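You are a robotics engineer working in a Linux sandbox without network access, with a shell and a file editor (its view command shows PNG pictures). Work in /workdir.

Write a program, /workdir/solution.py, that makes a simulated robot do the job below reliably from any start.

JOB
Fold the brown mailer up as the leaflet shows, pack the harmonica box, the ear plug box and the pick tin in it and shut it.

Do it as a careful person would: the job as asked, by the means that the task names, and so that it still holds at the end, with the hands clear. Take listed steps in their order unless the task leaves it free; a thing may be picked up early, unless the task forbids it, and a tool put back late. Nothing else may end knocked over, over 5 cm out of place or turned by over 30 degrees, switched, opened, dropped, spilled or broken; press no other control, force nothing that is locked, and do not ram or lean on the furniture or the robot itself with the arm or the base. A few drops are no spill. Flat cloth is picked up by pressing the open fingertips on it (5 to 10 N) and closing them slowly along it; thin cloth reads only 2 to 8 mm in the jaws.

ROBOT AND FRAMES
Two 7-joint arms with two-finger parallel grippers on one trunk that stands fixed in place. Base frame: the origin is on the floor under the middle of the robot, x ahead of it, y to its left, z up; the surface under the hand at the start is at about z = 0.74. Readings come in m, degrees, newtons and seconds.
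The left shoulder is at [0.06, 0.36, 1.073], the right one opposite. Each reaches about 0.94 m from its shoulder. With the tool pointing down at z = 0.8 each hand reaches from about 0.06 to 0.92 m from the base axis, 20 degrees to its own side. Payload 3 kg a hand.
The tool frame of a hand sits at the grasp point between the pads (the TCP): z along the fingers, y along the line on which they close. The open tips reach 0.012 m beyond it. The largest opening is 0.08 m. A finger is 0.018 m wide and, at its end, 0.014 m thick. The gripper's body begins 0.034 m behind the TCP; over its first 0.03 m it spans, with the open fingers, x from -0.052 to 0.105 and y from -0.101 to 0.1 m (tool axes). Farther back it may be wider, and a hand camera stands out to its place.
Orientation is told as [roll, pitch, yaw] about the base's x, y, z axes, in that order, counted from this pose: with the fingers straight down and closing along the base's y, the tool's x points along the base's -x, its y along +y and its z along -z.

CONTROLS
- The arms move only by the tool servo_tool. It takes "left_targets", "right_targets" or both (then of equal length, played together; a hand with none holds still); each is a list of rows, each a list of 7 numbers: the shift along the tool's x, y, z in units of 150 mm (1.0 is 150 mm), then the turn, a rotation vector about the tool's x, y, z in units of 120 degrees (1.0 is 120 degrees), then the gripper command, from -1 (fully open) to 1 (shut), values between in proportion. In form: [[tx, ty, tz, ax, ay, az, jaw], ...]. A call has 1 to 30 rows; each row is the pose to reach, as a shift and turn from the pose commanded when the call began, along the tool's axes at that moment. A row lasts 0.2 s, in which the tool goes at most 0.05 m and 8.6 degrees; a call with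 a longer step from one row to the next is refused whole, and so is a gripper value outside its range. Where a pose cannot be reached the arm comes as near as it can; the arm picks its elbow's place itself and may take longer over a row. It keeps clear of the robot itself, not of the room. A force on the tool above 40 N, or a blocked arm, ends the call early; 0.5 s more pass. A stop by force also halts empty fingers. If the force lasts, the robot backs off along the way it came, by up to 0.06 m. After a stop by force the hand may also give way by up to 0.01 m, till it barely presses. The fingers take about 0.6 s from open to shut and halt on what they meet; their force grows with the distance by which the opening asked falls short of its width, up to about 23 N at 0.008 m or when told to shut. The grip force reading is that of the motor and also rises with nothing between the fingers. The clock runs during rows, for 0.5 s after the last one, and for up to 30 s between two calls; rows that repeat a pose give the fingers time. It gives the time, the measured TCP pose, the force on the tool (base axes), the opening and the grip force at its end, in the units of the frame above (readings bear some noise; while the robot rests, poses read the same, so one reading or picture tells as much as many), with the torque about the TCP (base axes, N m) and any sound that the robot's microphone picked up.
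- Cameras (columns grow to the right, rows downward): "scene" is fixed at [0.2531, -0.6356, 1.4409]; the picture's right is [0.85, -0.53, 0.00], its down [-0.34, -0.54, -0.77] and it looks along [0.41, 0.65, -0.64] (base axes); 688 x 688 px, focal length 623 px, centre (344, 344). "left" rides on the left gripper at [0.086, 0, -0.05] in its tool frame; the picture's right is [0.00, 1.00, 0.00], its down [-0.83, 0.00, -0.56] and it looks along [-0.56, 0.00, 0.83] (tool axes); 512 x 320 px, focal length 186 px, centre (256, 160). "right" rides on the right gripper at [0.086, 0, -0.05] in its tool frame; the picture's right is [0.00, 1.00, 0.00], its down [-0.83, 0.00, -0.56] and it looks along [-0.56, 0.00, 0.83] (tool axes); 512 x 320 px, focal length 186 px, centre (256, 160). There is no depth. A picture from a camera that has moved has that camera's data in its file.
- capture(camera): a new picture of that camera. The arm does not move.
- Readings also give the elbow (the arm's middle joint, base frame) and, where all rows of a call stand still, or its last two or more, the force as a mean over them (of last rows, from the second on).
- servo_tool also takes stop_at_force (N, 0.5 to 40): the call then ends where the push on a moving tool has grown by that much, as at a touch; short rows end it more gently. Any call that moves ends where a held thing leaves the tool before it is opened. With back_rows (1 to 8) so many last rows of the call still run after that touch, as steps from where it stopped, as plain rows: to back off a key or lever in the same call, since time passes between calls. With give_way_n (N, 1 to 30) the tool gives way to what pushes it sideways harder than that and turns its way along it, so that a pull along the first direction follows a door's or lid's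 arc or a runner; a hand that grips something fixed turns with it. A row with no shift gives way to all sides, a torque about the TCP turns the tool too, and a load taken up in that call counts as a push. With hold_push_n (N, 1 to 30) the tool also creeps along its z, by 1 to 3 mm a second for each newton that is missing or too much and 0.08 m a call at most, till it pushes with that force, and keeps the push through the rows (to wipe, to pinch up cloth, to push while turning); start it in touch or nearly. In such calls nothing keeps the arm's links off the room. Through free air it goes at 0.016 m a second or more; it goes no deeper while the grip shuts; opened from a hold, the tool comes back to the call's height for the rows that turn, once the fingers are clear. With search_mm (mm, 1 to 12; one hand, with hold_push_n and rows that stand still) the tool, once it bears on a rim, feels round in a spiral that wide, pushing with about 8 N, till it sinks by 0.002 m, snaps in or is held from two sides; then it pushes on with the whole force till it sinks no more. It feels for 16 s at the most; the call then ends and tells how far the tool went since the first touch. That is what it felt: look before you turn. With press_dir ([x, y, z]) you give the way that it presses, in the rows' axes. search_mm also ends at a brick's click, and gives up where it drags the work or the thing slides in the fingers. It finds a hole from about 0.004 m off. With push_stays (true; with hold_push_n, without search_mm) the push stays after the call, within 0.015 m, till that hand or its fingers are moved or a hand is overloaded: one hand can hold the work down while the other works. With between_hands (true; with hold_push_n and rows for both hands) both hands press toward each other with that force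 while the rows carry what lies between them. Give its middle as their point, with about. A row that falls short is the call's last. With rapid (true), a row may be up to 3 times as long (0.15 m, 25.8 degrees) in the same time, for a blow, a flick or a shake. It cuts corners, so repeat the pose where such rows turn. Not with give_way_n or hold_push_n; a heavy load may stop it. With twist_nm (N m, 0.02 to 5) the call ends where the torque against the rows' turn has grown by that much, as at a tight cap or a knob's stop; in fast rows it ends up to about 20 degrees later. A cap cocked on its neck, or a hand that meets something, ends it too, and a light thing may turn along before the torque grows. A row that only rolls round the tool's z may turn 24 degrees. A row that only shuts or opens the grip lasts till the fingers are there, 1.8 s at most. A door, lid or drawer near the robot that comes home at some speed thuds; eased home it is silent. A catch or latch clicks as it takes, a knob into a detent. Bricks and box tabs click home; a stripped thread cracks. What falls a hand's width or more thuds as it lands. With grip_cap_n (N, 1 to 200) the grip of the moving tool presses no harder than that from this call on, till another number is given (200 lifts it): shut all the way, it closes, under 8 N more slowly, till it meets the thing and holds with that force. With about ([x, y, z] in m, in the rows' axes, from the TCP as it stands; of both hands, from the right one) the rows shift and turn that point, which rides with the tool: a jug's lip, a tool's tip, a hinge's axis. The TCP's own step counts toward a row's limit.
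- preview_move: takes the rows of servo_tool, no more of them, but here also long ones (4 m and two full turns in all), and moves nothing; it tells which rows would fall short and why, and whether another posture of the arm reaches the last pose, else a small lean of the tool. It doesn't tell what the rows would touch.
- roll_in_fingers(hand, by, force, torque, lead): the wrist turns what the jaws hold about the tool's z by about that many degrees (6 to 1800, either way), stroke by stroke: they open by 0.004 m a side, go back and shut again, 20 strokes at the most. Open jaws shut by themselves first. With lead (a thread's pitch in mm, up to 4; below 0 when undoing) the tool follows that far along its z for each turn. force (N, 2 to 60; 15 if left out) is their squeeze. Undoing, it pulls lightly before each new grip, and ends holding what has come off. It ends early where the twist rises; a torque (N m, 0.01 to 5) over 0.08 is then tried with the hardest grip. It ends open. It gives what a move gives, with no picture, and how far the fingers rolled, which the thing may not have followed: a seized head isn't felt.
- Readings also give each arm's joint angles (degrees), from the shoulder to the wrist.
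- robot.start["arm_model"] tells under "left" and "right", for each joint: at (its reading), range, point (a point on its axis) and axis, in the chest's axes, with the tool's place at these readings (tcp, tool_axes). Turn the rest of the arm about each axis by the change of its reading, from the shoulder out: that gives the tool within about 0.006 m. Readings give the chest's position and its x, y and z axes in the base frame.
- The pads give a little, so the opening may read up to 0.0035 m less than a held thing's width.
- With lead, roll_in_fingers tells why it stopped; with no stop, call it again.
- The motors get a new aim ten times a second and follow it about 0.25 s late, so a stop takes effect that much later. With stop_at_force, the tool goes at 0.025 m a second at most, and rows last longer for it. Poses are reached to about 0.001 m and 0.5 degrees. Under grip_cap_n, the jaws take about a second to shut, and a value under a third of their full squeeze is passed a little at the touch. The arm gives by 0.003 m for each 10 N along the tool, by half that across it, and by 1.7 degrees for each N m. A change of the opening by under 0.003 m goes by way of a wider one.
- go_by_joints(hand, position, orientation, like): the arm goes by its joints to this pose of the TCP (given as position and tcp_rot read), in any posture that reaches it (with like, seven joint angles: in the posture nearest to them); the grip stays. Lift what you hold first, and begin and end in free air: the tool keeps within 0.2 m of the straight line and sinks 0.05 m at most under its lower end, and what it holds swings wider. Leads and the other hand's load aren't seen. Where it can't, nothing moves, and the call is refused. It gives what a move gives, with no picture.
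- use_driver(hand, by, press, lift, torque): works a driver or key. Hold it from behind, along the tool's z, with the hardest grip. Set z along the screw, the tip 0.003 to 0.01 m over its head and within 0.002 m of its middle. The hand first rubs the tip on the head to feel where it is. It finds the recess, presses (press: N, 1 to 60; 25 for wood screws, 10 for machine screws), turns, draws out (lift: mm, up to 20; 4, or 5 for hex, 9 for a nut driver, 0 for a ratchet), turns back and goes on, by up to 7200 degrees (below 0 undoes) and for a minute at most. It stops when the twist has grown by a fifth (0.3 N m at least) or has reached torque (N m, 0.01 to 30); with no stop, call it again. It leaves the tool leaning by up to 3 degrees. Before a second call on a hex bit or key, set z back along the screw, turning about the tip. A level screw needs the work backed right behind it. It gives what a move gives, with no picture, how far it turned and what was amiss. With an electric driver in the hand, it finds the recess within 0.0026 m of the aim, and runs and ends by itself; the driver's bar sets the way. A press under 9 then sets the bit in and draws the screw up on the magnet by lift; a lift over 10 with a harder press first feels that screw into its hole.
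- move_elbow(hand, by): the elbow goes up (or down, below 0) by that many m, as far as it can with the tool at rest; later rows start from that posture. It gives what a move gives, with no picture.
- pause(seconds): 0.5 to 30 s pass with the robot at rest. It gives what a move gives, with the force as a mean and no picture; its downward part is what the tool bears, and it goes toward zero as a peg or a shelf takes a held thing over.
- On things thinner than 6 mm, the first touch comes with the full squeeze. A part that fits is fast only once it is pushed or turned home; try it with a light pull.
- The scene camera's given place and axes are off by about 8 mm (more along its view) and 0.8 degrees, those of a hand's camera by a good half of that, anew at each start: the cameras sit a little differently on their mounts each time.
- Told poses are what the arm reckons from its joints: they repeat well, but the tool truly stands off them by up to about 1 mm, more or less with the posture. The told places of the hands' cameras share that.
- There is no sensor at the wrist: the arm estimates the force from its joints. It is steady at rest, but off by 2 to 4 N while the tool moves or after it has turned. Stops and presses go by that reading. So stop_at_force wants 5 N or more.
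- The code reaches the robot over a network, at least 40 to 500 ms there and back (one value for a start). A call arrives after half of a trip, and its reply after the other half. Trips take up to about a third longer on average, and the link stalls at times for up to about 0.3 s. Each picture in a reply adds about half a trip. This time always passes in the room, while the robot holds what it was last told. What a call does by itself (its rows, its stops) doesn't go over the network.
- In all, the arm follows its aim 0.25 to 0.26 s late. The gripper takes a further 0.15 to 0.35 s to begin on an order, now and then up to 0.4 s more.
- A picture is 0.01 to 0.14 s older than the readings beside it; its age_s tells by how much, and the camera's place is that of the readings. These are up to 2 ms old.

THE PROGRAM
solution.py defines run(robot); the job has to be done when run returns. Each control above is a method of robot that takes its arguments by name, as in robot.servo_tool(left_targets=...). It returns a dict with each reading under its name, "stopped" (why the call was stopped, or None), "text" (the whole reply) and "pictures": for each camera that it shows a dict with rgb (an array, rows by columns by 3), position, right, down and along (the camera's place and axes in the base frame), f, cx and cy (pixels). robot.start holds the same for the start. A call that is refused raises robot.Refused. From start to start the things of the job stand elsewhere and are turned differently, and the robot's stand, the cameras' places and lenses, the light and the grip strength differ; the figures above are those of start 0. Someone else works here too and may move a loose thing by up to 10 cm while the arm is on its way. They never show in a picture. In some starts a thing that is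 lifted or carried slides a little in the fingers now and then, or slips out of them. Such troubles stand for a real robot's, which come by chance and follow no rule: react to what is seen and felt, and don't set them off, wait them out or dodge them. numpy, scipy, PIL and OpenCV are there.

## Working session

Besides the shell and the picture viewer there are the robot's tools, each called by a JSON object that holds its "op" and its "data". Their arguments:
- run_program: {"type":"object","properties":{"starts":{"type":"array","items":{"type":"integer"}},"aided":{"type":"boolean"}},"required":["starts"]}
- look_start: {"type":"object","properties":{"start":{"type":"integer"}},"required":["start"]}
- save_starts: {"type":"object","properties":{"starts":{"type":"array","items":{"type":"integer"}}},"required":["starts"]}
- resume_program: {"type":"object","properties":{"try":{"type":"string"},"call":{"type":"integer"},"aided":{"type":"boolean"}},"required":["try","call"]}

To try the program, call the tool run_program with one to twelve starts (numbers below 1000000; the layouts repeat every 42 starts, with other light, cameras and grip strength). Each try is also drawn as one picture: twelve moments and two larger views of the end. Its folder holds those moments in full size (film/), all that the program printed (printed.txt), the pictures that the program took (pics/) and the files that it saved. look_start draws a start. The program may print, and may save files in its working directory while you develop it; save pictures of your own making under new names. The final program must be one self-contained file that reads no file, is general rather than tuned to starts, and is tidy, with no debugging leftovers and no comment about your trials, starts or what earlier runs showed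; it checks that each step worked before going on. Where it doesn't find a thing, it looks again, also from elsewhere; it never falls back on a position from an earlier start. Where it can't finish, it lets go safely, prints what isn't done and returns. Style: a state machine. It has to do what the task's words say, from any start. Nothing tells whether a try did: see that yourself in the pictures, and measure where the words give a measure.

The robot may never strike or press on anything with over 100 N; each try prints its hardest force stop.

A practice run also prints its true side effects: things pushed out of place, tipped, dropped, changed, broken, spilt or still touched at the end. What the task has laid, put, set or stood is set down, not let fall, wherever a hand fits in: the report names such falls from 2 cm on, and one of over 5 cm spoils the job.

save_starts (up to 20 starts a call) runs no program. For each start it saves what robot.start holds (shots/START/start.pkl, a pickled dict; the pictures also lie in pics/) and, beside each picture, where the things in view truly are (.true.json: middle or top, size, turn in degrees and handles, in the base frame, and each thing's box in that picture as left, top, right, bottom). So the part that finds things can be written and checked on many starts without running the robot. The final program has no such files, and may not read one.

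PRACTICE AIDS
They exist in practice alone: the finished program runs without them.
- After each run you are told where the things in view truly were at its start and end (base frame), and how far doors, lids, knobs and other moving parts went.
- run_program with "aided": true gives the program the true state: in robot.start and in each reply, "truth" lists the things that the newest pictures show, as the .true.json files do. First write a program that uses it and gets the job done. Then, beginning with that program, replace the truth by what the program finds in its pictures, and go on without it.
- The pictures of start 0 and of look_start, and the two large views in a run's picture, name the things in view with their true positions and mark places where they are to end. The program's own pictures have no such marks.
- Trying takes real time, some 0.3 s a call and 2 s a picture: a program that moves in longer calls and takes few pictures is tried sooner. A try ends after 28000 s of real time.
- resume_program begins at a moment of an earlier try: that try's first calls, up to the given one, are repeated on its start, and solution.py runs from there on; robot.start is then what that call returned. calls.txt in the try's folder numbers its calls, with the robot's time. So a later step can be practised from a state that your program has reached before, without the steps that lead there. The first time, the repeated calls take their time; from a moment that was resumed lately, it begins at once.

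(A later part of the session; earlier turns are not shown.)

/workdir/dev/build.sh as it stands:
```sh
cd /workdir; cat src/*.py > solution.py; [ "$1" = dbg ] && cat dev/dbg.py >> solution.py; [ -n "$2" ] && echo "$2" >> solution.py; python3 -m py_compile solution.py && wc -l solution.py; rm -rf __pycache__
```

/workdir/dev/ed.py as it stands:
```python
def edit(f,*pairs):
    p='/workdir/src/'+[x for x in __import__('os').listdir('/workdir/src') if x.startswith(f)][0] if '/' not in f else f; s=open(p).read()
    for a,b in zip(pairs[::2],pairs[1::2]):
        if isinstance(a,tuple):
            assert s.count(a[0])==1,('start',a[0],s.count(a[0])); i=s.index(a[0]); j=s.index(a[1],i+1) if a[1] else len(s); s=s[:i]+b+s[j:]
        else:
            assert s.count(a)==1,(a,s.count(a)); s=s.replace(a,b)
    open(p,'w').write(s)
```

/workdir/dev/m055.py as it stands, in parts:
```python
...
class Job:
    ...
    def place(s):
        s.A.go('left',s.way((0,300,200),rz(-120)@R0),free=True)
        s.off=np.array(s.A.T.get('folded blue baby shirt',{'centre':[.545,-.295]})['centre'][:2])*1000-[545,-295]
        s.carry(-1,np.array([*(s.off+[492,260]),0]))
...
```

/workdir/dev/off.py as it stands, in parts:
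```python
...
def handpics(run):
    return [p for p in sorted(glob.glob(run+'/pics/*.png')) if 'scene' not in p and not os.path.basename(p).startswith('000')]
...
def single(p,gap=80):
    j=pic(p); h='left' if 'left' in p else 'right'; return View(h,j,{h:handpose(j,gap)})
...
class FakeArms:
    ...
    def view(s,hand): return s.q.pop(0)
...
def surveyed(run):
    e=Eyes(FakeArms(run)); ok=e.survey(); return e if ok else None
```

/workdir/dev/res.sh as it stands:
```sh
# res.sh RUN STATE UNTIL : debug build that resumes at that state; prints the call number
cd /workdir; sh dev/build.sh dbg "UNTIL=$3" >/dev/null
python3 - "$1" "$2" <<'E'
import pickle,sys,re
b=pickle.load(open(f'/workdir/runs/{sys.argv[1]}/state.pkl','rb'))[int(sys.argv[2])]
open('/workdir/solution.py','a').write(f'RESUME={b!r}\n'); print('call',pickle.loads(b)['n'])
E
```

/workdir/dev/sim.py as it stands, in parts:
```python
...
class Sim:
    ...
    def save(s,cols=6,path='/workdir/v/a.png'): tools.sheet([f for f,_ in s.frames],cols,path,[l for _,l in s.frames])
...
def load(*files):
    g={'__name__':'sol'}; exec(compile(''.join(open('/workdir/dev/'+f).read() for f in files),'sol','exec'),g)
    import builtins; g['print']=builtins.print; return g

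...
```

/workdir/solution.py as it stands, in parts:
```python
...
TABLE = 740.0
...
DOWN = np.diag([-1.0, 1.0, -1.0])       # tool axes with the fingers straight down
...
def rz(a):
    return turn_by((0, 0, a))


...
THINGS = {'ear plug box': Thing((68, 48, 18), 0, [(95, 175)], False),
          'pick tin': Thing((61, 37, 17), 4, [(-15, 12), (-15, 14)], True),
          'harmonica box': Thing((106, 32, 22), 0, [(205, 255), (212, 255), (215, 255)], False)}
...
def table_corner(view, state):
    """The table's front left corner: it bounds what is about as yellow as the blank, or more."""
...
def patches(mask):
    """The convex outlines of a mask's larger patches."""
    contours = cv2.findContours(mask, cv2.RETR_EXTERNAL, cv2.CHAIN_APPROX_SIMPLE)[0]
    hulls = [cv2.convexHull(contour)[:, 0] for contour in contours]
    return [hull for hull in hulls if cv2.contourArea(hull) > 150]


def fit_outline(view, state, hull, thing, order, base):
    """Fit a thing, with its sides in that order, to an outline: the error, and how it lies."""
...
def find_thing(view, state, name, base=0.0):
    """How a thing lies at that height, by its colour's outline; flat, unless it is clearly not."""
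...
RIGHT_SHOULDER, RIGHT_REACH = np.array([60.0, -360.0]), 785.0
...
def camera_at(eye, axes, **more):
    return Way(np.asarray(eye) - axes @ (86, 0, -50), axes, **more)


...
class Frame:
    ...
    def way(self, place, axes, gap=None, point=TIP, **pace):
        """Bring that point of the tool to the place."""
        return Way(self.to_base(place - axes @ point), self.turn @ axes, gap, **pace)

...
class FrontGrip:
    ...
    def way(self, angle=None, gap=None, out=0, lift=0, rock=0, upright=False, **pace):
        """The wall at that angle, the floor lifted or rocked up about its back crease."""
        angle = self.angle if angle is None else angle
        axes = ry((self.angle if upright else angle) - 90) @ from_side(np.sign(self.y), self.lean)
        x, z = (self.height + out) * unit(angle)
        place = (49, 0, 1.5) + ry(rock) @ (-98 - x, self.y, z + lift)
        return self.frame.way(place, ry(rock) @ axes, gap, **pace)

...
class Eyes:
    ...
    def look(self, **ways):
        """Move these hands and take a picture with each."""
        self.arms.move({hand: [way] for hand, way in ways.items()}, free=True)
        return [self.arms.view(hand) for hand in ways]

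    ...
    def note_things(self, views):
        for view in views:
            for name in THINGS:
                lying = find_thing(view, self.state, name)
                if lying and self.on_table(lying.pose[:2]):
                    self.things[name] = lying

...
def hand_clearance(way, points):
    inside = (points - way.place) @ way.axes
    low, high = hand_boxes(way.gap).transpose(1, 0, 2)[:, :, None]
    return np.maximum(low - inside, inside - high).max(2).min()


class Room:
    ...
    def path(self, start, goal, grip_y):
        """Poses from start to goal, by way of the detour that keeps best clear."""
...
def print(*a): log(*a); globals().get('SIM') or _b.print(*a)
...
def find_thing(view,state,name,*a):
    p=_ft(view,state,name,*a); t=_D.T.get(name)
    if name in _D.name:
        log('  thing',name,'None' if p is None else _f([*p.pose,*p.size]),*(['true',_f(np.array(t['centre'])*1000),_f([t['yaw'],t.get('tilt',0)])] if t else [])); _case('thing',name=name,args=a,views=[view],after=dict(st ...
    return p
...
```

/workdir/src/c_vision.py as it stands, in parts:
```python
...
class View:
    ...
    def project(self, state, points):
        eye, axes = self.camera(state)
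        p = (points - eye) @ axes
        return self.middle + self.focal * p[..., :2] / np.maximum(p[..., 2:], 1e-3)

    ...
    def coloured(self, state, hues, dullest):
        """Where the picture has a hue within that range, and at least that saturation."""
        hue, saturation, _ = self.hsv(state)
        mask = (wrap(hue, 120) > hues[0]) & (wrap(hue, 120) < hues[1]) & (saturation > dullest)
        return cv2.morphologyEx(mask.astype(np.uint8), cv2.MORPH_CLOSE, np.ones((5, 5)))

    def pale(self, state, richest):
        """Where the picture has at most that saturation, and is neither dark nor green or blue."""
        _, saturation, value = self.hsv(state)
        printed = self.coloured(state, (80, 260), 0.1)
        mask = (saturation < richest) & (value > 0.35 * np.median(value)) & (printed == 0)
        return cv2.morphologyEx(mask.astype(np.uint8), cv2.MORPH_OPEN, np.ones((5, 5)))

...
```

```bash
cd /workdir; grep -E "thing|--|AGAIN|STAGED|NOTE|Stop" runs/069_start206/log.txt | cut -c1-110 | head -60
```

```text
-- 21 pack the ear plug box #0
  thing ear plug box 365 -41 100 68 48 18 true 364 -41 749 -80 0
  thing ear plug box 375 -40 101 68 18 48 true 374 -40 764 -80 90
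  STAGED ear plug box [0.374, -0.04, 0.764] 90
  thing ear plug box 376 -40 100 68 18 48 true 374 -40 764 -80 90
  AGAIN pack the ear plug box False
-- 21 pack the ear plug box #12
  thing ear plug box 341 -46 99 68 48 18 true 340 -46 749 -80 0
  thing ear plug box 341 -46 100 68 48 18 true 340 -46 749 -80 0
  thing ear plug box 341 -46 100 68 48 18 true 340 -46 749 -80 0
  thing ear plug box 461 204 87 68 48 18 true 460 205 855 -94 0
-- 22 pack the pick tin #28
  thing pick tin 531 -70 78 61 37 17 true 530 -71 748 -101 0
  22.3 #32 t=630 l50 R60  NOTE stopped in row 30 (right hand): the arm was blocked (hand on something outside)
  22.4 #33 t=633 l50 R80  NOTE stopped in row 10 (right hand): the arm was blocked (hand on something outside)
  22.5 #34 t=636 l50 R16  NOTE stopped in row 12 (right hand): the arm was blocked (hand on something outside)
  22.6 #35 t=639 l50 R80  NOTE stopped in row 13 (right hand): the arm was blocked (hand on something outside)
  22.7 #36 t=642 l50 R16  NOTE stopped in row 10 (right hand): the arm was blocked (hand on something outside)
  22.8 #37 t=645 l50 R16  NOTE stopped in row 11 (right hand): the arm was blocked (hand on something outside)
Stopped at "pack the pick tin": a hand is blocked.
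```

```bash
cd /workdir && cat > tmp/e.py <<'EOF'
from ed import edit
edit('i_', '''        push = (grasp.gap / 2 + 0.4 * height) * grasp.axes[:, 1] * (1, 1, 0)
        end = max((grasp._replace(place=grasp.place + side * push, step=4) for side in (1, -1)),
                  key=lambda way: hand_clearance(way, obstacles))
''','''        def room(way):
            to_edge = way.place[0] - self.eyes.table_corner[0]
            return min(hand_clearance(way, obstacles), to_edge - height)

        push = (grasp.gap / 2 + 0.4 * height) * grasp.axes[:, 1] * (1, 1, 0)
        end = max((grasp._replace(place=grasp.place + side * push, step=4) for side in (1, -1)),
                  key=room)
''')
EOF
dev/py tmp/e.py; tail -1 runs/069_start206/calls.txt; sh dev/res.sh 069_start206 22 23; (echo "NOAIM=1; STAGE=['harmonica box']"; cat dev/edge.txt) >> solution.py
```

```text
253 665.7 s servo_tool
call 28
```

{"op": "resume_program", "data": {"try": "069_start206", "call": 253, "aided": true}}

```text
start 206: the program ran to its end; ended at 819 s after 94 calls; force stops 0; side effects: none; picture: runs/070_start206/film.png
truly, at the start (base frame, m): brown mailer middle [0.49, 0.21, 0.741], turned -66.0 degrees; harmonica box middle [0.436, -0.121, 0.751], turned 168.0 degrees; brown mailer inside top [0.494, 0.212, 0.743], turned -66.0 degrees; ear plug box middle [0.364, -0.041, 0.749], turned -80.0 degrees; pick tin middle [0.53, -0.071, 0.748], turned -101.0 degrees; mailer leaflet middle [0.749, -0.225, 0.873], turned -90.0 degrees; folded blue baby shirt middle [0.495, -0.295, 0.77], turned -89.0 degrees; brown mailer right inner wall middle [0.574, 0.024, 0.741], turned to 0.0 degrees (shut 90.0, open 0.0); folded grey baby shirt middle [0.503,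 -0.292, 0.75], turned -91.0 degrees; brown mailer left back ear middle [0.523, 0.342, 0.741], turned to 0.0 degrees (shut 90.0, open 0.0); brown mailer left outer wall middle [0.439, 0.324, 0.741], turned to -0.0 degrees (shut 90.0, open 0.0); brown mailer left wall top middle [0.422, 0.36, 0.741], turned to 0.0 degrees (shut 90.0, open 0.0); brown mailer right wall top middle [0.558, 0.06, 0.741], turned to 0.0 degrees (shut 90.0, open 0.0); brown mailer back wall middle [0.568, 0.245, 0.741], turned to -0.0 degrees (shut 90.0, open 0.0); brown mailer left inner wall middle [0.406, 0.396, 0.741], turned to 0.0 degrees (shut 90.0, open 0.0); brown mailer left front ear middle [0.37, 0.273, 0.741], turned to -0.0 degrees (shut 90.0, open 0.0)
truly, at the end (base frame, m): brown mailer middle [0.479, 0.2, 0.741], turned -5.0 degrees; brown mailer inside top [0.48, 0.204, 0.743], turned -5.0 degrees; ear plug box middle [0.46, 0.207, 0.752], turned -94.0 degrees; pick tin middle [0.332, 0.009, 0.758], turned -76.0 degrees; brown mailer right lid wing middle [0.565, 0.286, 0.852], turned to 89.1 degrees (shut 90.0, open 0.0); brown mailer tuck flap middle [0.493, 0.349, 0.872], turned to 69.5 degrees (shut 90.0, open 0.0); brown mailer left lid wing middle [0.412, 0.299, 0.852], turned to 93.3 degrees (shut 90.0, open 0.0); brown mailer lid middle [0.488, 0.301, 0.827], turned to -69.7 degrees (shut 90.0, open 0.0); brown mailer right wall top middle [0.564, 0.193, 0.815], turned to 81.0 degrees (shut 90.0, open 0.0); brown mailer left wall top middle [0.395, 0.208, 0.815], turned to 81.9 degrees (shut 90.0, open 0.0); brown mailer back wall middle [0.484, 0.252, 0.778], turned to 85.1 degrees (shut 90.0, open 0.0); brown mailer right inner wall middle [0.561, 0.193, 0.78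], turned to 98.3 degrees (shut 90.0, open 0.0); brown mailer front wall middle [0.475, 0.15, 0.778], turned to 86.7 degrees (shut 90.0, open 0.0); brown mailer right back ear middle [0.567, 0.223, 0.778], turned to 89.4 degrees (shut 90.0, open 0.0); brown mailer right outer wall middle [0.568, 0.193, 0.778], turned to 89.6 degrees (shut 90.0, open 0.0); brown mailer right front ear middle [0.562, 0.164, 0.778], turned to 89.4 degrees (shut 90.0, open 0.0)
truly, parts that move: brown mailer right inner wall turns from 90 (shut) to 0 (open) degrees: 0 at the start, 0 to 98.3 on the way, 98.3 at the end; brown mailer left back ear turns from 90 (shut) to 0 (open) degrees: 0 at the start, 0 to 89.4 on the way, 89.4 at the end; brown mailer left outer wall turns from 90 (shut) to 0 (open) degrees: -0 at the start, -0 to 89.6 on the way, 89.6 at the end; brown mailer left wall top turns from 90 (shut) to 0 (open) degrees: 0 at the start, 0 to 81.9 on the way, 81.9 at the end; brown mailer right wall top turns from 90 (shut) to 0 (open) degrees: 0 at the start, 0 to 81 on the way, 81 at the end; brown mailer back wall turns from 90 (shut) to 0 (open) degrees: -0 at the start, -0 to 85.1 on the way, 85.1 at the end; brown mailer left inner wall turns from 90 (shut) to 0 (open) degrees: 0 at the start, 0 to 97.5 on the way, 97.5 at the end; brown mailer left front ear turns from 90 (shut) to 0 (open) degrees: -0 at the start, -0 to 89.4 on the way, 89.4 at the end
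Stopped at "pack the pick tin": it did not work in 9 tries.
Not done: pack the pick tin, pack the harmonica box, bring the lid over, tuck the flap in, press the lid shut, take the hands away
```

```bash
cd /workdir; grep -E "thing|--|AGAIN|STAGED|NOTE|Stop" runs/070_start206/log.txt | cut -c1-110 | head -50
```

```text
-- 22 pack the pick tin #0
  thing pick tin None true 332 9 758 -76 88
  thing pick tin None true 332 9 758 -76 88
  thing pick tin None true 332 9 758 -76 88
  thing pick tin 272 -363 141 61 37 17 true 332 9 758 -76 88
  thing pick tin None true 332 9 758 -76 88
  AGAIN pack the pick tin False
-- 22 pack the pick tin #12
  thing pick tin None true 332 9 758 -76 88
  thing pick tin None true 332 9 758 -76 88
  thing pick tin None true 332 9 758 -76 88
  thing pick tin None true 332 9 758 -76 88
  AGAIN pack the pick tin False
-- 22 pack the pick tin #22
  thing pick tin None true 332 9 758 -76 88
  thing pick tin None true 332 9 758 -76 88
  thing pick tin None true 332 9 758 -76 88
  thing pick tin None true 332 9 758 -76 88
  AGAIN pack the pick tin False
-- 22 pack the pick tin #32
  thing pick tin None true 332 9 758 -76 88
  thing pick tin None true 332 9 758 -76 88
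  thing pick tin None true 332 9 758 -76 88
  thing pick tin None true 332 9 758 -76 88
  AGAIN pack the pick tin False
-- 22 pack the pick tin #42
  thing pick tin None true 332 9 758 -76 88
  thing pick tin None true 332 9 758 -76 88
  thing pick tin None true 332 9 758 -76 88
  thing pick tin None true 332 9 758 -76 88
  AGAIN pack the pick tin False
-- 22 pack the pick tin #52
  thing pick tin None true 332 9 758 -76 88
  thing pick tin None true 332 9 758 -76 88
  thing pick tin 275 -364 146 61 37 17 true 332 9 758 -76 88
  thing pick tin None true 332 9 758 -76 88
  AGAIN pack the pick tin False
-- 22 pack the pick tin #62
  thing pick tin None true 332 9 758 -76 88
  thing pick tin None true 332 9 758 -76 88
  thing pick tin None true 332 9 758 -76 88
  thing pick tin None true 332 9 758 -76 88
  AGAIN pack the pick tin False
-- 22 pack the pick tin #72
  thing pick tin None true 332 9 758 -76 88
  thing pick tin None true 332 9 758 -76 88
  thing pick tin 275 -364 146 61 37 17 true 332 9 758 -76 88
  thing pick tin None true 332 9 758 -76 88
  AGAIN pack the pick tin False
-- 22 pack the pick tin #82
```

```bash
cd /workdir && cat > tmp/q.py <<'EOF'
from off import *
import pickle
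st=pickle.load(open('tmp/surveys.pkl','rb'))['runs/061_start206']['state']; ims=[]
for p in handpics('runs/070_start206')[-6:-1]:
    v=single(p); c=v.project(st,np.array([332,9,758.])).round().astype(int)
    if not(30<c[0]<480 and 30<c[1]<290): continue
    m=np.dstack([v.coloured(st,(-15,14),0.1),v.pale(st,0.24),v.pale(st,0.32)])*255
    ims.append(np.vstack([cv2.resize(a[c[1]-30:c[1]+30,c[0]-30:c[0]+30],(180,180)) for a in (v.rgb,m)]))
Image.fromarray(np.hstack(ims)).save('tmp/v.png')
EOF
dev/py tmp/q.py
```

```text
Traceback (most recent call last):
  File "/workdir/tmp/q.py", line 3, in <module>
    st=pickle.load(open('tmp/surveys.pkl','rb'))['runs/061_start206']['state']; ims=[]
       ~~~~~~~~~~~~~~~~~~~~~~~~~~~~~~~~~~~~~~~~~^^^^^^^^^^^^^^^^^^^^^
KeyError: 'runs/061_start206'
```

View /workdir/tmp/v.png

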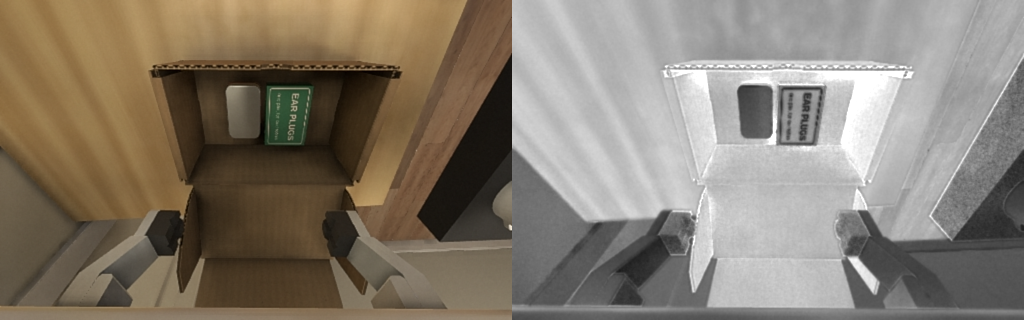

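```bash
cd /workdir && sed -i "s/pickle.load(open('tmp\/surveys.pkl','rb'))\['runs\/061_start206'\]\['state'\]/surveyed('runs\/061_start206').state/" tmp/q.py && dev/py tmp/q.py
```

```text
(no output)
```

View /workdir/tmp/v.png

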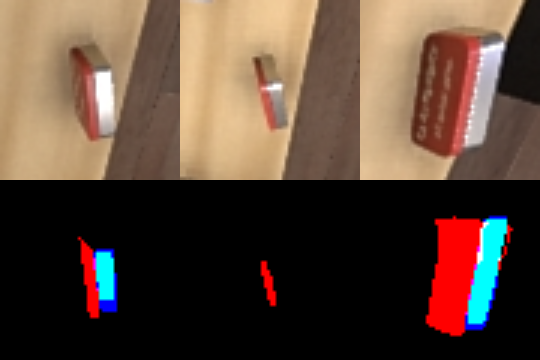

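```bash
cd /workdir && cat > tmp/e.py <<'EOF'
from ed import edit
edit('d_', ('def find_thing', None), '''def find_thing(view, state, name, base=0.0):
    """How a thing lies at that height, by its colour's outline; flat, unless it is clearly not."""
    thing = THINGS[name]
    masks = [(view.coloured(state, *colour), 1) for colour in product(thing.hues, (0.2, 0.1))]
    if thing.bare_bottom:
        masks += [(closed(masks[0][0] | view.pale(state, most)), 1.5) for most in (0.24, 0.32)]
    best, least = None, np.inf
    for mask, handicap in masks:
        for hull, (order, stance_handicap) in product(patches(mask), STANCES):
            error, lying = fit_outline(view, state, hull, thing, order, base)
            if error < 0.06 and error * handicap * stance_handicap < min(least, 0.11):
                best, least = lying, error * handicap * stance_handicap
    return best


''', '''as it lies

''','''as it lies
STANCES = [([0, 1, 2], 1), ([0, 2, 1], 2), ([1, 2, 0], 2)]      # order of the sides, handicap

''')
edit('c_','        return cv2.morphologyEx(mask.astype(np.uint8), cv2.MORPH_CLOSE, np.ones((5, 5)))\n','        return closed(mask)\n',
'class View:','''def closed(mask):
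    return cv2.morphologyEx(mask.astype(np.uint8), cv2.MORPH_CLOSE, np.ones((5, 5)))


class View:''')
edit('f_', ('    def find(self, name):',None), '''    def look_for_things(self, place, height):
        eye = (*place, TABLE + height)
        self.note_things(self.look(right=camera_at(eye, rz(90) @ DOWN, gap=80)))

    def look_closely(self, lying):
        x, y, _ = lying.pose
        out = (min(x, self.leaflet[0] - 70), y - 90) - RIGHT_SHOULDER
        self.look_for_things(RIGHT_SHOULDER + out * min(1, 690 / np.linalg.norm(out)), 230)

    def find(self, name):
        """Look for a thing on the table: first where it was last seen, then all over."""
        if name in self.things:
            self.look_closely(self.things.pop(name))
        for offset in ((150, -620), (120, -400), (120, -780), (260, -480)):
            if name not in self.things:
                self.look_for_things(self.table_corner + offset, 330)
                if name in self.things:
                    self.look_closely(self.things[name])
        return self.things.get(name)


''')
EOF
dev/py tmp/e.py; cat > tmp/q.py <<'EOF'
from off import *
import pickle,time
st=surveyed('runs/061_start206').state
for p in handpics('runs/070_start206')[-6:-1]:
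    t=time.time(); print(find_thing(single(p),st,'pick tin'),round(time.time()-t,2))
st=surveyed('runs/067_start240').state
for p in handpics('runs/068_start240')[-12:]:
    if 'right' in os.path.basename(p): print(p[-13:],find_thing(single(p),st,'pick tin'))
EOF
dev/py tmp/q.py; sh dev/res.sh 069_start206 22 23; (echo "NOAIM=1; STAGE=['harmonica box']"; cat dev/edge.txt) >> solution.py
```

```text
None 0.09
None 0.11
None 0.12
None 0.15
Lying(pose=array([324.81317423,  11.39234323, 103.8328468 ]), size=array([61, 17, 37])) 0.15
302_right.png Lying(pose=array([ 531.86529081, -124.97605598,  155.15827187]), size=array([61, 37, 17]))
305_right.png Lying(pose=array([ 534.2240193 , -125.24243087,  153.95390804]), size=array([61, 37, 17]))
307_right.png Lying(pose=array([ 537.21736558, -126.05061988,  154.77234995]), size=array([61, 37, 17]))
313_right.png None
317_right.png Lying(pose=array([510.40599506, 199.8837038 ,  85.59543069]), size=array([61, 37, 17]))
319_right.png None
322_right.png None
324_right.png None
329_right.png None
334_right.png None
call 28
```

{"op": "resume_program", "data": {"try": "069_start206", "call": 253, "aided": true}}

```text
start 206: the program ran to its end; ended at 837 s after 105 calls; force stops 0; side effects: none; picture: runs/071_start206/film.png
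truly, at the start (base frame, m): brown mailer middle [0.49, 0.21, 0.741], turned -66.0 degrees; harmonica box middle [0.436, -0.121, 0.751], turned 168.0 degrees; brown mailer inside top [0.494, 0.212, 0.743], turned -66.0 degrees; ear plug box middle [0.364, -0.041, 0.749], turned -80.0 degrees; pick tin middle [0.53, -0.071, 0.748], turned -101.0 degrees; mailer leaflet middle [0.749, -0.225, 0.873], turned -90.0 degrees; folded blue baby shirt middle [0.495, -0.295, 0.77], turned -89.0 degrees; brown mailer right inner wall middle [0.574, 0.024, 0.741], turned to 0.0 degrees (shut 90.0, open 0.0); folded grey baby shirt middle [0.503, -0.292, 0.75], turned -91.0 degrees; brown mailer left back ear middle [0.523, 0.342, 0.741], turned to 0.0 degrees (shut 90.0, open 0.0); brown mailer left outer wall middle [0.439, 0.324, 0.741], turned to -0.0 degrees (shut 90.0, open 0.0); brown mailer left wall top middle [0.422, 0.36, 0.741], turned to 0.0 degrees (shut 90.0, open 0.0); brown mailer right wall top middle [0.558, 0.06, 0.741], turned to 0.0 degrees (shut 90.0, open 0.0); brown mailer back wall middle [0.568, 0.245, 0.741], turned to -0.0 degrees (shut 90.0, open 0.0); brown mailer left inner wall middle [0.406, 0.396, 0.741], turned to 0.0 degrees (shut 90.0, open 0.0); brown mailer left front ear middle [0.37, 0.273, 0.741], turned to -0.0 degrees (shut 90.0, open 0.0)
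truly, at the end (base frame, m): brown mailer middle [0.479, 0.2, 0.741], turned -5.0 degrees; harmonica box middle [0.436, -0.121, 0.751], turned 168.0 degrees; brown mailer inside top [0.48, 0.204, 0.743], turned -5.0 degrees; ear plug box middle [0.46, 0.207, 0.752], turned -94.0 degrees; pick tin middle [0.35, 0.014, 0.758], turned -75.0 degrees; brown mailer right lid wing middle [0.565, 0.286, 0.852], turned to 89.1 degrees (shut 90.0, open 0.0); brown mailer tuck flap middle [0.493, 0.349, 0.872], turned to 69.5 degrees (shut 90.0, open 0.0); brown mailer left lid wing middle [0.412, 0.299, 0.852], turned to 93.3 degrees (shut 90.0, open 0.0); brown mailer lid middle [0.488, 0.301, 0.827], turned to -69.7 degrees (shut 90.0, open 0.0); brown mailer right wall top middle [0.564, 0.193, 0.815], turned to 81.0 degrees (shut 90.0, open 0.0); brown mailer left wall top middle [0.395, 0.208, 0.815], turned to 81.9 degrees (shut 90.0, open 0.0); brown mailer back wall middle [0.484, 0.252, 0.778], turned to 85.1 degrees (shut 90.0, open 0.0); brown mailer right inner wall middle [0.561, 0.193, 0.78], turned to 98.3 degrees (shut 90.0, open 0.0); brown mailer front wall middle [0.475, 0.15, 0.778], turned to 86.7 degrees (shut 90.0, open 0.0); brown mailer right back ear middle [0.567, 0.223, 0.778], turned to 89.4 degrees (shut 90.0, open 0.0); brown mailer right outer wall middle [0.568, 0.193, 0.778], turned to 89.6 degrees (shut 90.0, open 0.0)
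truly, parts that move: brown mailer right inner wall turns from 90 (shut) to 0 (open) degrees: 0 at the start, 0 to 98.3 on the way, 98.3 at the end; brown mailer left back ear turns from 90 (shut) to 0 (open) degrees: 0 at the start, 0 to 89.4 on the way, 89.4 at the end; brown mailer left outer wall turns from 90 (shut) to 0 (open) degrees: -0 at the start, -0 to 89.6 on the way, 89.6 at the end; brown mailer left wall top turns from 90 (shut) to 0 (open) degrees: 0 at the start, 0 to 81.9 on the way, 81.9 at the end; brown mailer right wall top turns from 90 (shut) to 0 (open) degrees: 0 at the start, 0 to 81 on the way, 81 at the end; brown mailer back wall turns from 90 (shut) to 0 (open) degrees: -0 at the start, -0 to 85.1 on the way, 85.1 at the end; brown mailer left inner wall turns from 90 (shut) to 0 (open) degrees: 0 at the start, 0 to 97.5 on the way, 97.5 at the end; brown mailer left front ear turns from 90 (shut) to 0 (open) degrees: -0 at the start, -0 to 89.4 on the way, 89.4 at the end
Stopped at "pack the pick tin": it did not work in 9 tries.
Not done: pack the pick tin, pack the harmonica box, bring the lid over, tuck the flap in, press the lid shut, take the hands away
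```

```bash
cd /workdir; grep -E "thing|--|AGAIN|STAGED|NOTE|Stop" runs/071_start206/log.txt | cut -c1-110 | head -30
```

```text
-- 22 pack the pick tin #0
  thing pick tin None true 332 9 758 -76 88
  thing pick tin None true 332 9 758 -76 88
  thing pick tin None true 332 9 758 -76 88
  thing pick tin None true 332 9 758 -76 88
  thing pick tin 328 9 107 61 17 37 true 332 9 758 -76 88
  thing pick tin 469 257 81 61 17 37 true 332 9 758 -76 88
  AGAIN pack the pick tin False
-- 22 pack the pick tin #16
  thing pick tin None true 332 9 758 -76 88
  thing pick tin None true 332 9 758 -76 88
  thing pick tin None true 332 9 758 -76 88
  thing pick tin None true 332 9 758 -76 88
  thing pick tin 327 9 106 61 17 37 true 332 9 758 -76 88
  thing pick tin None true 332 9 758 -76 88
  AGAIN pack the pick tin False
-- 22 pack the pick tin #31
  thing pick tin None true 350 14 758 -75 88
  thing pick tin None true 350 14 758 -75 88
  thing pick tin None true 350 14 758 -75 88
  thing pick tin None true 350 14 758 -75 88
  thing pick tin None true 350 14 758 -75 88
  AGAIN pack the pick tin False
-- 22 pack the pick tin #43
  thing pick tin None true 350 14 758 -75 88
  thing pick tin None true 350 14 758 -75 88
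  thing pick tin None true 350 14 758 -75 88
  thing pick tin None true 350 14 758 -75 88
  AGAIN pack the pick tin False
-- 22 pack the pick tin #53
```

```bash
cd /workdir && ls && wc -l src/*.py && diff <(cat src_067/*.py) <(cat src/*.py) | head -400
```

```text
dev
pics
runs
shots
solution.py
src
src_057
src_058
src_067
start0
tmp
v
   89 src/a_head.py
  124 src/b_blank.py
  168 src/c_vision.py
  119 src/d_search.py
  221 src/e_arms.py
  136 src/f_eyes.py
  130 src/g_plan.py
  508 src/h_job.py
  276 src/i_pack.py
 1771 total
225a226,229
> def closed(mask):
>     return cv2.morphologyEx(mask.astype(np.uint8), cv2.MORPH_CLOSE, np.ones((5, 5)))
> 
> 
272a277,280
>     def hsv(self, state):
>         balanced = (self.colour - 8) * state.get(self.hand + ' white', 1)
>         return cv2.split(cv2.cvtColor(balanced, cv2.COLOR_RGB2HSV))
> 
275,276c283
<         balanced = (self.colour - 8) * state.get(self.hand + ' white', 1)
<         hue, saturation, _ = cv2.split(cv2.cvtColor(balanced, cv2.COLOR_RGB2HSV))
---
>         hue, saturation, _ = self.hsv(state)
278c285,292
<         return cv2.morphologyEx(mask.astype(np.uint8), cv2.MORPH_CLOSE, np.ones((5, 5)))
---
>         return closed(mask)
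> 
>     def pale(self, state, richest):
>         """Where the picture has at most that saturation, and is neither dark nor green or blue."""
>         _, saturation, value = self.hsv(state)
>         printed = self.coloured(state, (80, 260), 0.1)
>         mask = (saturation < richest) & (value > 0.35 * np.median(value)) & (printed == 0)
>         return cv2.morphologyEx(mask.astype(np.uint8), cv2.MORPH_OPEN, np.ones((5, 5)))
372,375c386,391
< Thing = namedtuple('Thing', 'size bevel hues')
< THINGS = {'ear plug box': Thing((68, 48, 18), 0, [(95, 175)]),
<           'pick tin': Thing((61, 37, 17), 4, [(-15, 12), (-15, 14)]),
<           'harmonica box': Thing((106, 32, 22), 0, [(205, 255), (212, 255), (215, 255)])}
---
> Thing = namedtuple('Thing', 'size bevel hues bare_bottom')
> THINGS = {'ear plug box': Thing((68, 48, 18), 0, [(95, 175)], False),
>           'pick tin': Thing((61, 37, 17), 4, [(-15, 12), (-15, 14)], True),
>           'harmonica box': Thing((106, 32, 22), 0, [(205, 255), (212, 255), (215, 255)], False)}
> Lying = namedtuple('Lying', 'pose size')    # x, y and yaw; length, width and height as it lies
> STANCES = [([0, 1, 2], 1), ([0, 2, 1], 2), ([1, 2, 0], 2)]      # order of the sides, handicap
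439,443c455,459
< def thing_corners(name, pose, base=0.0):
<     (length, width, height), bevel, _ = THINGS[name]
<     box = np.vstack([corners((-x, -y, 0), (x, y, height))
<                      for x, y in np.array([length, width]) / 2 - np.eye(2) * bevel])
<     return box @ rz(pose[2]).T + (pose[0], pose[1], TABLE + base)
---
> def patches(mask):
>     """The convex outlines of a mask's larger patches."""
>     contours = cv2.findContours(mask, cv2.RETR_EXTERNAL, cv2.CHAIN_APPROX_SIMPLE)[0]
>     hulls = [cv2.convexHull(contour)[:, 0] for contour in contours]
>     return [hull for hull in hulls if cv2.contourArea(hull) > 150]
446,449c462,464
< def find_thing(view, state, name, base=0.0):
<     """x, y and yaw of a thing that lies flat at that height, from the outline of its colour."""
<     length, width, height = THINGS[name].size
<     ways = unit(np.arange(0, 360, 10))
---
> def fit_outline(view, state, hull, thing, order, base):
>     """Fit a thing, with its sides in that order, to an outline: the error, and how it lies."""
>     size = np.array(thing.size)[order]
451,473c466,497
<     best, least = None, 0.06
<     for hues, dullest in product(THINGS[name].hues, (0.2, 0.1)):
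<         mask = view.coloured(state, hues, dullest)
<         for contour in cv2.findContours(mask, cv2.RETR_EXTERNAL, cv2.CHAIN_APPROX_SIMPLE)[0]:
<             hull = cv2.convexHull(contour)[:, 0]
<             rays = np.c_[(hull - view.middle) / view.focal, np.ones(len(hull))] @ axes.T
<             if cv2.contourArea(hull) < 150 or rays[:, 2].max() > -0.1:
<                 continue
<             top = eye + rays * (TABLE + base + 0.7 * height - eye[2]) / rays[:, 2:]
<             middle, sides, angle = cv2.minAreaRect(top[:, :2].astype(np.float32))
<             if not (0.7 < max(sides) / length < 1.6 and 0.7 < min(sides) / width < 2.2):
<                 continue
<             extent = (hull @ ways).max(0)
< 
<             def misfit(pose):
<                 pixel = view.project(state, thing_corners(name, pose, base))
<                 gaps = (pixel @ ways).max(0) - extent
<                 return gaps - np.clip(gaps.mean(), 0, 2.5)      # colour ends short of the edge
< 
<             fit = least_squares(misfit, [*middle, angle + 90 * (sides[1] > sides[0])], method='lm')
<             error = np.sqrt(np.mean(fit.fun ** 2) / cv2.contourArea(hull))
<             if error < least:
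<                 best, least = fit.x, error
---
>     rays = np.c_[(hull - view.middle) / view.focal, np.ones(len(hull))] @ axes.T
>     top = eye + rays * (TABLE + base + 0.7 * size[2] - eye[2]) / np.minimum(rays[:, 2:], -0.1)
>     middle, sides, angle = cv2.minAreaRect(top[:, :2].astype(np.float32))
>     if not (0.7 < max(sides) / size.max() < 1.8 and min(sides) > 0.7 * size[1]):
>         return np.inf, None
>     halves = (np.array(thing.size) / 2 - np.eye(3)[:2] * thing.bevel)[:, order]
>     shape = np.vstack([corners(-half, half) for half in halves])
>     ways = unit(np.arange(0, 360, 10))
>     extent = (hull @ ways).max(0)
> 
>     def misfit(pose):
>         points = shape @ rz(pose[2]).T + (pose[0], pose[1], TABLE + base + size[2] / 2)
>         gaps = (view.project(state, points) @ ways).max(0) - extent
>         return gaps - np.clip(gaps.mean(), 0, 2.5)      # colour ends short of the edge
> 
>     fit = min((least_squares(misfit, [*middle, angle + turn], method='lm') for turn in (0, 90)),
>               key=lambda fit: fit.cost)
>     return np.sqrt(np.mean(fit.fun ** 2) / cv2.contourArea(hull)), Lying(fit.x, size)
> 
> 
> def find_thing(view, state, name, base=0.0):
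>     """How a thing lies at that height, by its colour's outline; flat, unless it is clearly not."""
>     thing = THINGS[name]
>     masks = [(view.coloured(state, *colour), 1) for colour in product(thing.hues, (0.2, 0.1))]
>     if thing.bare_bottom:
>         masks += [(closed(masks[0][0] | view.pale(state, most)), 1.5) for most in (0.24, 0.32)]
>     best, least = None, np.inf
>     for mask, handicap in masks:
>         for hull, (order, stance_handicap) in product(patches(mask), STANCES):
>             error, lying = fit_outline(view, state, hull, thing, order, base)
>             if error < 0.06 and error * handicap * stance_handicap < min(least, 0.11):
>                 best, least = lying, error * handicap * stance_handicap
755a780,784
>     def on_table(self, place):
>         x, y = place - self.table_corner
>         behind_leaflet = place[0] > self.leaflet[0] + 10 and place[1] < self.leaflet[1]
>         return 0 < x < 530 and y < 0 and not behind_leaflet
> 
759,761c788,790
<                 pose = find_thing(view, self.state, name)
<                 if pose is not None:
<                     self.things[name] = pose
---
>                 lying = find_thing(view, self.state, name)
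>                 if lying and self.on_table(lying.pose[:2]):
>                     self.things[name] = lying
807a837,845
>     def look_for_things(self, place, height):
>         eye = (*place, TABLE + height)
>         self.note_things(self.look(right=camera_at(eye, rz(90) @ DOWN, gap=80)))
> 
>     def look_closely(self, lying):
>         x, y, _ = lying.pose
>         out = (min(x, self.leaflet[0] - 70), y - 90) - RIGHT_SHOULDER
>         self.look_for_things(RIGHT_SHOULDER + out * min(1, 690 / np.linalg.norm(out)), 230)
> 
810,811d847
<         eyes = [(*(self.table_corner + offset), TABLE + 330)
<                 for offset in ((150, -620), (120, -400), (120, -780), (260, -480))]
813,820c849,854
<             x, y, _ = self.things.pop(name)
<             out = (min(x, self.leaflet[0] - 70), y - 90) - RIGHT_SHOULDER
<             out *= min(1, 690 / np.linalg.norm(out))
<             eyes.insert(0, (*(RIGHT_SHOULDER + out), TABLE + 230))
<         for eye in eyes:
<             self.note_things(self.look(right=camera_at(eye, rz(90) @ DOWN, gap=80)))
<             if name in self.things:
<                 break
---
>             self.look_closely(self.things.pop(name))
>         for offset in ((150, -620), (120, -400), (120, -780), (260, -480)):
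>             if name not in self.things:
>                 self.look_for_things(self.table_corner + offset, 330)
>                 if name in self.things:
>                     self.look_closely(self.things[name])
846,847c880,881
<     return np.vstack([np.zeros((0, 3))] + [Frame(*pose).to_base(grid * THINGS[name].size)
<                                            for name, pose in things.items()])
---
>     return np.vstack([np.zeros((0, 3))] + [Frame(*pose).to_base(grid * size)
>                                            for pose, size in things.values()])
909c943
< def grasps_of(name, pose):
---
> def grasps_of(pose, size):
914c948
<     length, width, height = THINGS[name].size
---
>     length, width, height = size
930,931c964,965
< def choose_grasp(name, pose, obstacles):
<     return max(grasps_of(name, pose), key=lambda grasp: min(hand_clearance(grasp[0], obstacles), 5))
---
> def choose_grasp(lying, obstacles):
>     return max(grasps_of(*lying), key=lambda grasp: min(hand_clearance(grasp[0], obstacles), 5))
934c968
< def open_spot(name, pose, grasp, corner, obstacles):
---
> def open_spot(lying, grasp, corner, obstacles):
935a970
>     pose, size = lying
942,943c977,978
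<                  grasps_of(name, (x, y, yaw - skew))[0][0]]
<         room = min(30, np.linalg.norm(low - (x, y), axis=1).min() - THINGS[name].size[0] / 2,
---
>                  grasps_of((x, y, yaw - skew), size)[0][0]]
>         room = min(30, np.linalg.norm(low - (x, y), axis=1).min() - size[0] / 2,
1474c1509
<         y = min(max([200] + [pose[1] + 170 for pose in self.eyes.things.values()]), farthest)
---
>         y = min(max([200] + [pose[1] + 170 for pose, _ in self.eyes.things.values()]), farthest)
1482c1517
<         others = {other: pose for other, pose in self.eyes.things.items() if other != name}
---
>         others = {other: lying for other, lying in self.eyes.things.items() if other != name}
1498c1533
<             if seen is None or np.linalg.norm(seen[:2] - pose[:2]) > 12:
---
>             if seen is None or np.linalg.norm(seen.pose[:2] - pose[:2]) > 12:
1500c1535,1536
<             grasp, pose = grasp._replace(place=grasp.place + (seen - pose) * (1, 1, 0)), seen
---
>             grasp = grasp._replace(place=grasp.place + (seen.pose - pose) * (1, 1, 0))
>             pose = seen.pose
1520c1556,1569
<     def drag_from_box(self, name, pose):
---
>     def tip_over(self, height, grasp, obstacles):
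>         """Lay a thing flat that stands on edge: astride it, push toward the side with more room."""
>         def room(way):
>             to_edge = way.place[0] - self.eyes.table_corner[0]
>             return min(hand_clearance(way, obstacles), to_edge - height)
> 
>         push = (grasp.gap / 2 + 0.4 * height) * grasp.axes[:, 1] * (1, 1, 0)
>         end = max((grasp._replace(place=grasp.place + side * push, step=4) for side in (1, -1)),
>                   key=room)
>         self.go('right', grasp._replace(place=grasp.place + (0, 0, 100)), free=True)
>         self.go('right', grasp._replace(step=10), end, insist=False)
>         self.go('right', self.shifted('right', (0, 0, 100)), free=True)
> 
>     def drag_from_box(self, name, lying):
1522,1523c1571,1572
<         frame, top = self.eyes.frame, THINGS[name].size[2]
<         x, y, _ = (pose - frame.pose) @ frame.turn
---
>         frame, top = self.eyes.frame, lying.size[2]
>         x, y, _ = (lying.pose - frame.pose) @ frame.turn
1533c1582
<         self.eyes.things[name] = np.r_[end[:2], 0]
---
>         self.eyes.things[name] = lying._replace(pose=np.r_[end[:2], 0])
1535c1584
<     def lay_in_box(self, name):
---
>     def lay_in_box(self, name, height):
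1538c1587
<         height, axes = THINGS[name].size[2], rz(yaw) @ DOWN
---
>         axes = rz(yaw) @ DOWN
1547,1548c1596,1597
<         if seen is not None:
<             x, y = (x, y) - np.clip((seen[:2] - tcp[:2]) @ tool[:2, 0], -15, 15) * axes[:2, 0]
---
>         if seen:
>             x, y = (x, y) - np.clip((seen.pose[:2] - tcp[:2]) @ tool[:2, 0], -15, 15) * axes[:2, 0]
1558c1607
<         (length, width, height), _, hues = THINGS[name]
---
>         (length, width, height), _, hues, bare_bottom = THINGS[name]
1561a1611,1612
>         if bare_bottom:
>             in_shade |= view.pale(state, 0.34)
1567,1568c1618,1619
<         pose, frame = self.eyes.find(name), self.eyes.frame
<         if pose is None or (abs((pose - frame.pose) @ frame.turn)[:2] < (46, 80)).all():
---
>         lying, frame = self.eyes.find(name), self.eyes.frame
>         if lying is None or (abs((lying.pose - frame.pose) @ frame.turn)[:2] < (46, 80)).all():
1570,1571c1621,1622
<         obstacles = self.obstacles(name)
<         grasp, square = choose_grasp(name, pose, obstacles)
---
>         obstacles, (_, width, height) = self.obstacles(name), lying.size
>         grasp, square = choose_grasp(lying, obstacles)
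1573,1582c1624,1633
<             self.drag_from_box(name, pose)
<             return False
<         if not self.pick_up(name, pose, grasp):
<             return False
<         if square and self.arms.width('right') < THINGS[name].size[1] + 3:
<             self.lay_in_box(name)
<             return self.lies_in_box(name)
<         spot = open_spot(name, pose, self.grasp, self.eyes.table_corner, obstacles)
<         self.set_down(*spot[:2], lift=32)
<         self.eyes.things[name] = np.r_[spot.place[:2], 0]
---
>             self.drag_from_box(name, lying)
>         elif height > 1.6 * width:
>             self.tip_over(height, grasp, obstacles)
>         elif self.pick_up(name, lying.pose, grasp):
>             if square and self.arms.width('right') < width + 3:
>                 self.lay_in_box(name, height)
>                 return self.lies_in_box(name)
>             spot = open_spot(lying, self.grasp, self.eyes.table_corner, obstacles)
>             self.set_down(*spot[:2], lift=32)
>             self.eyes.things[name] = lying._replace(pose=np.r_[spot.place[:2], 0])
```

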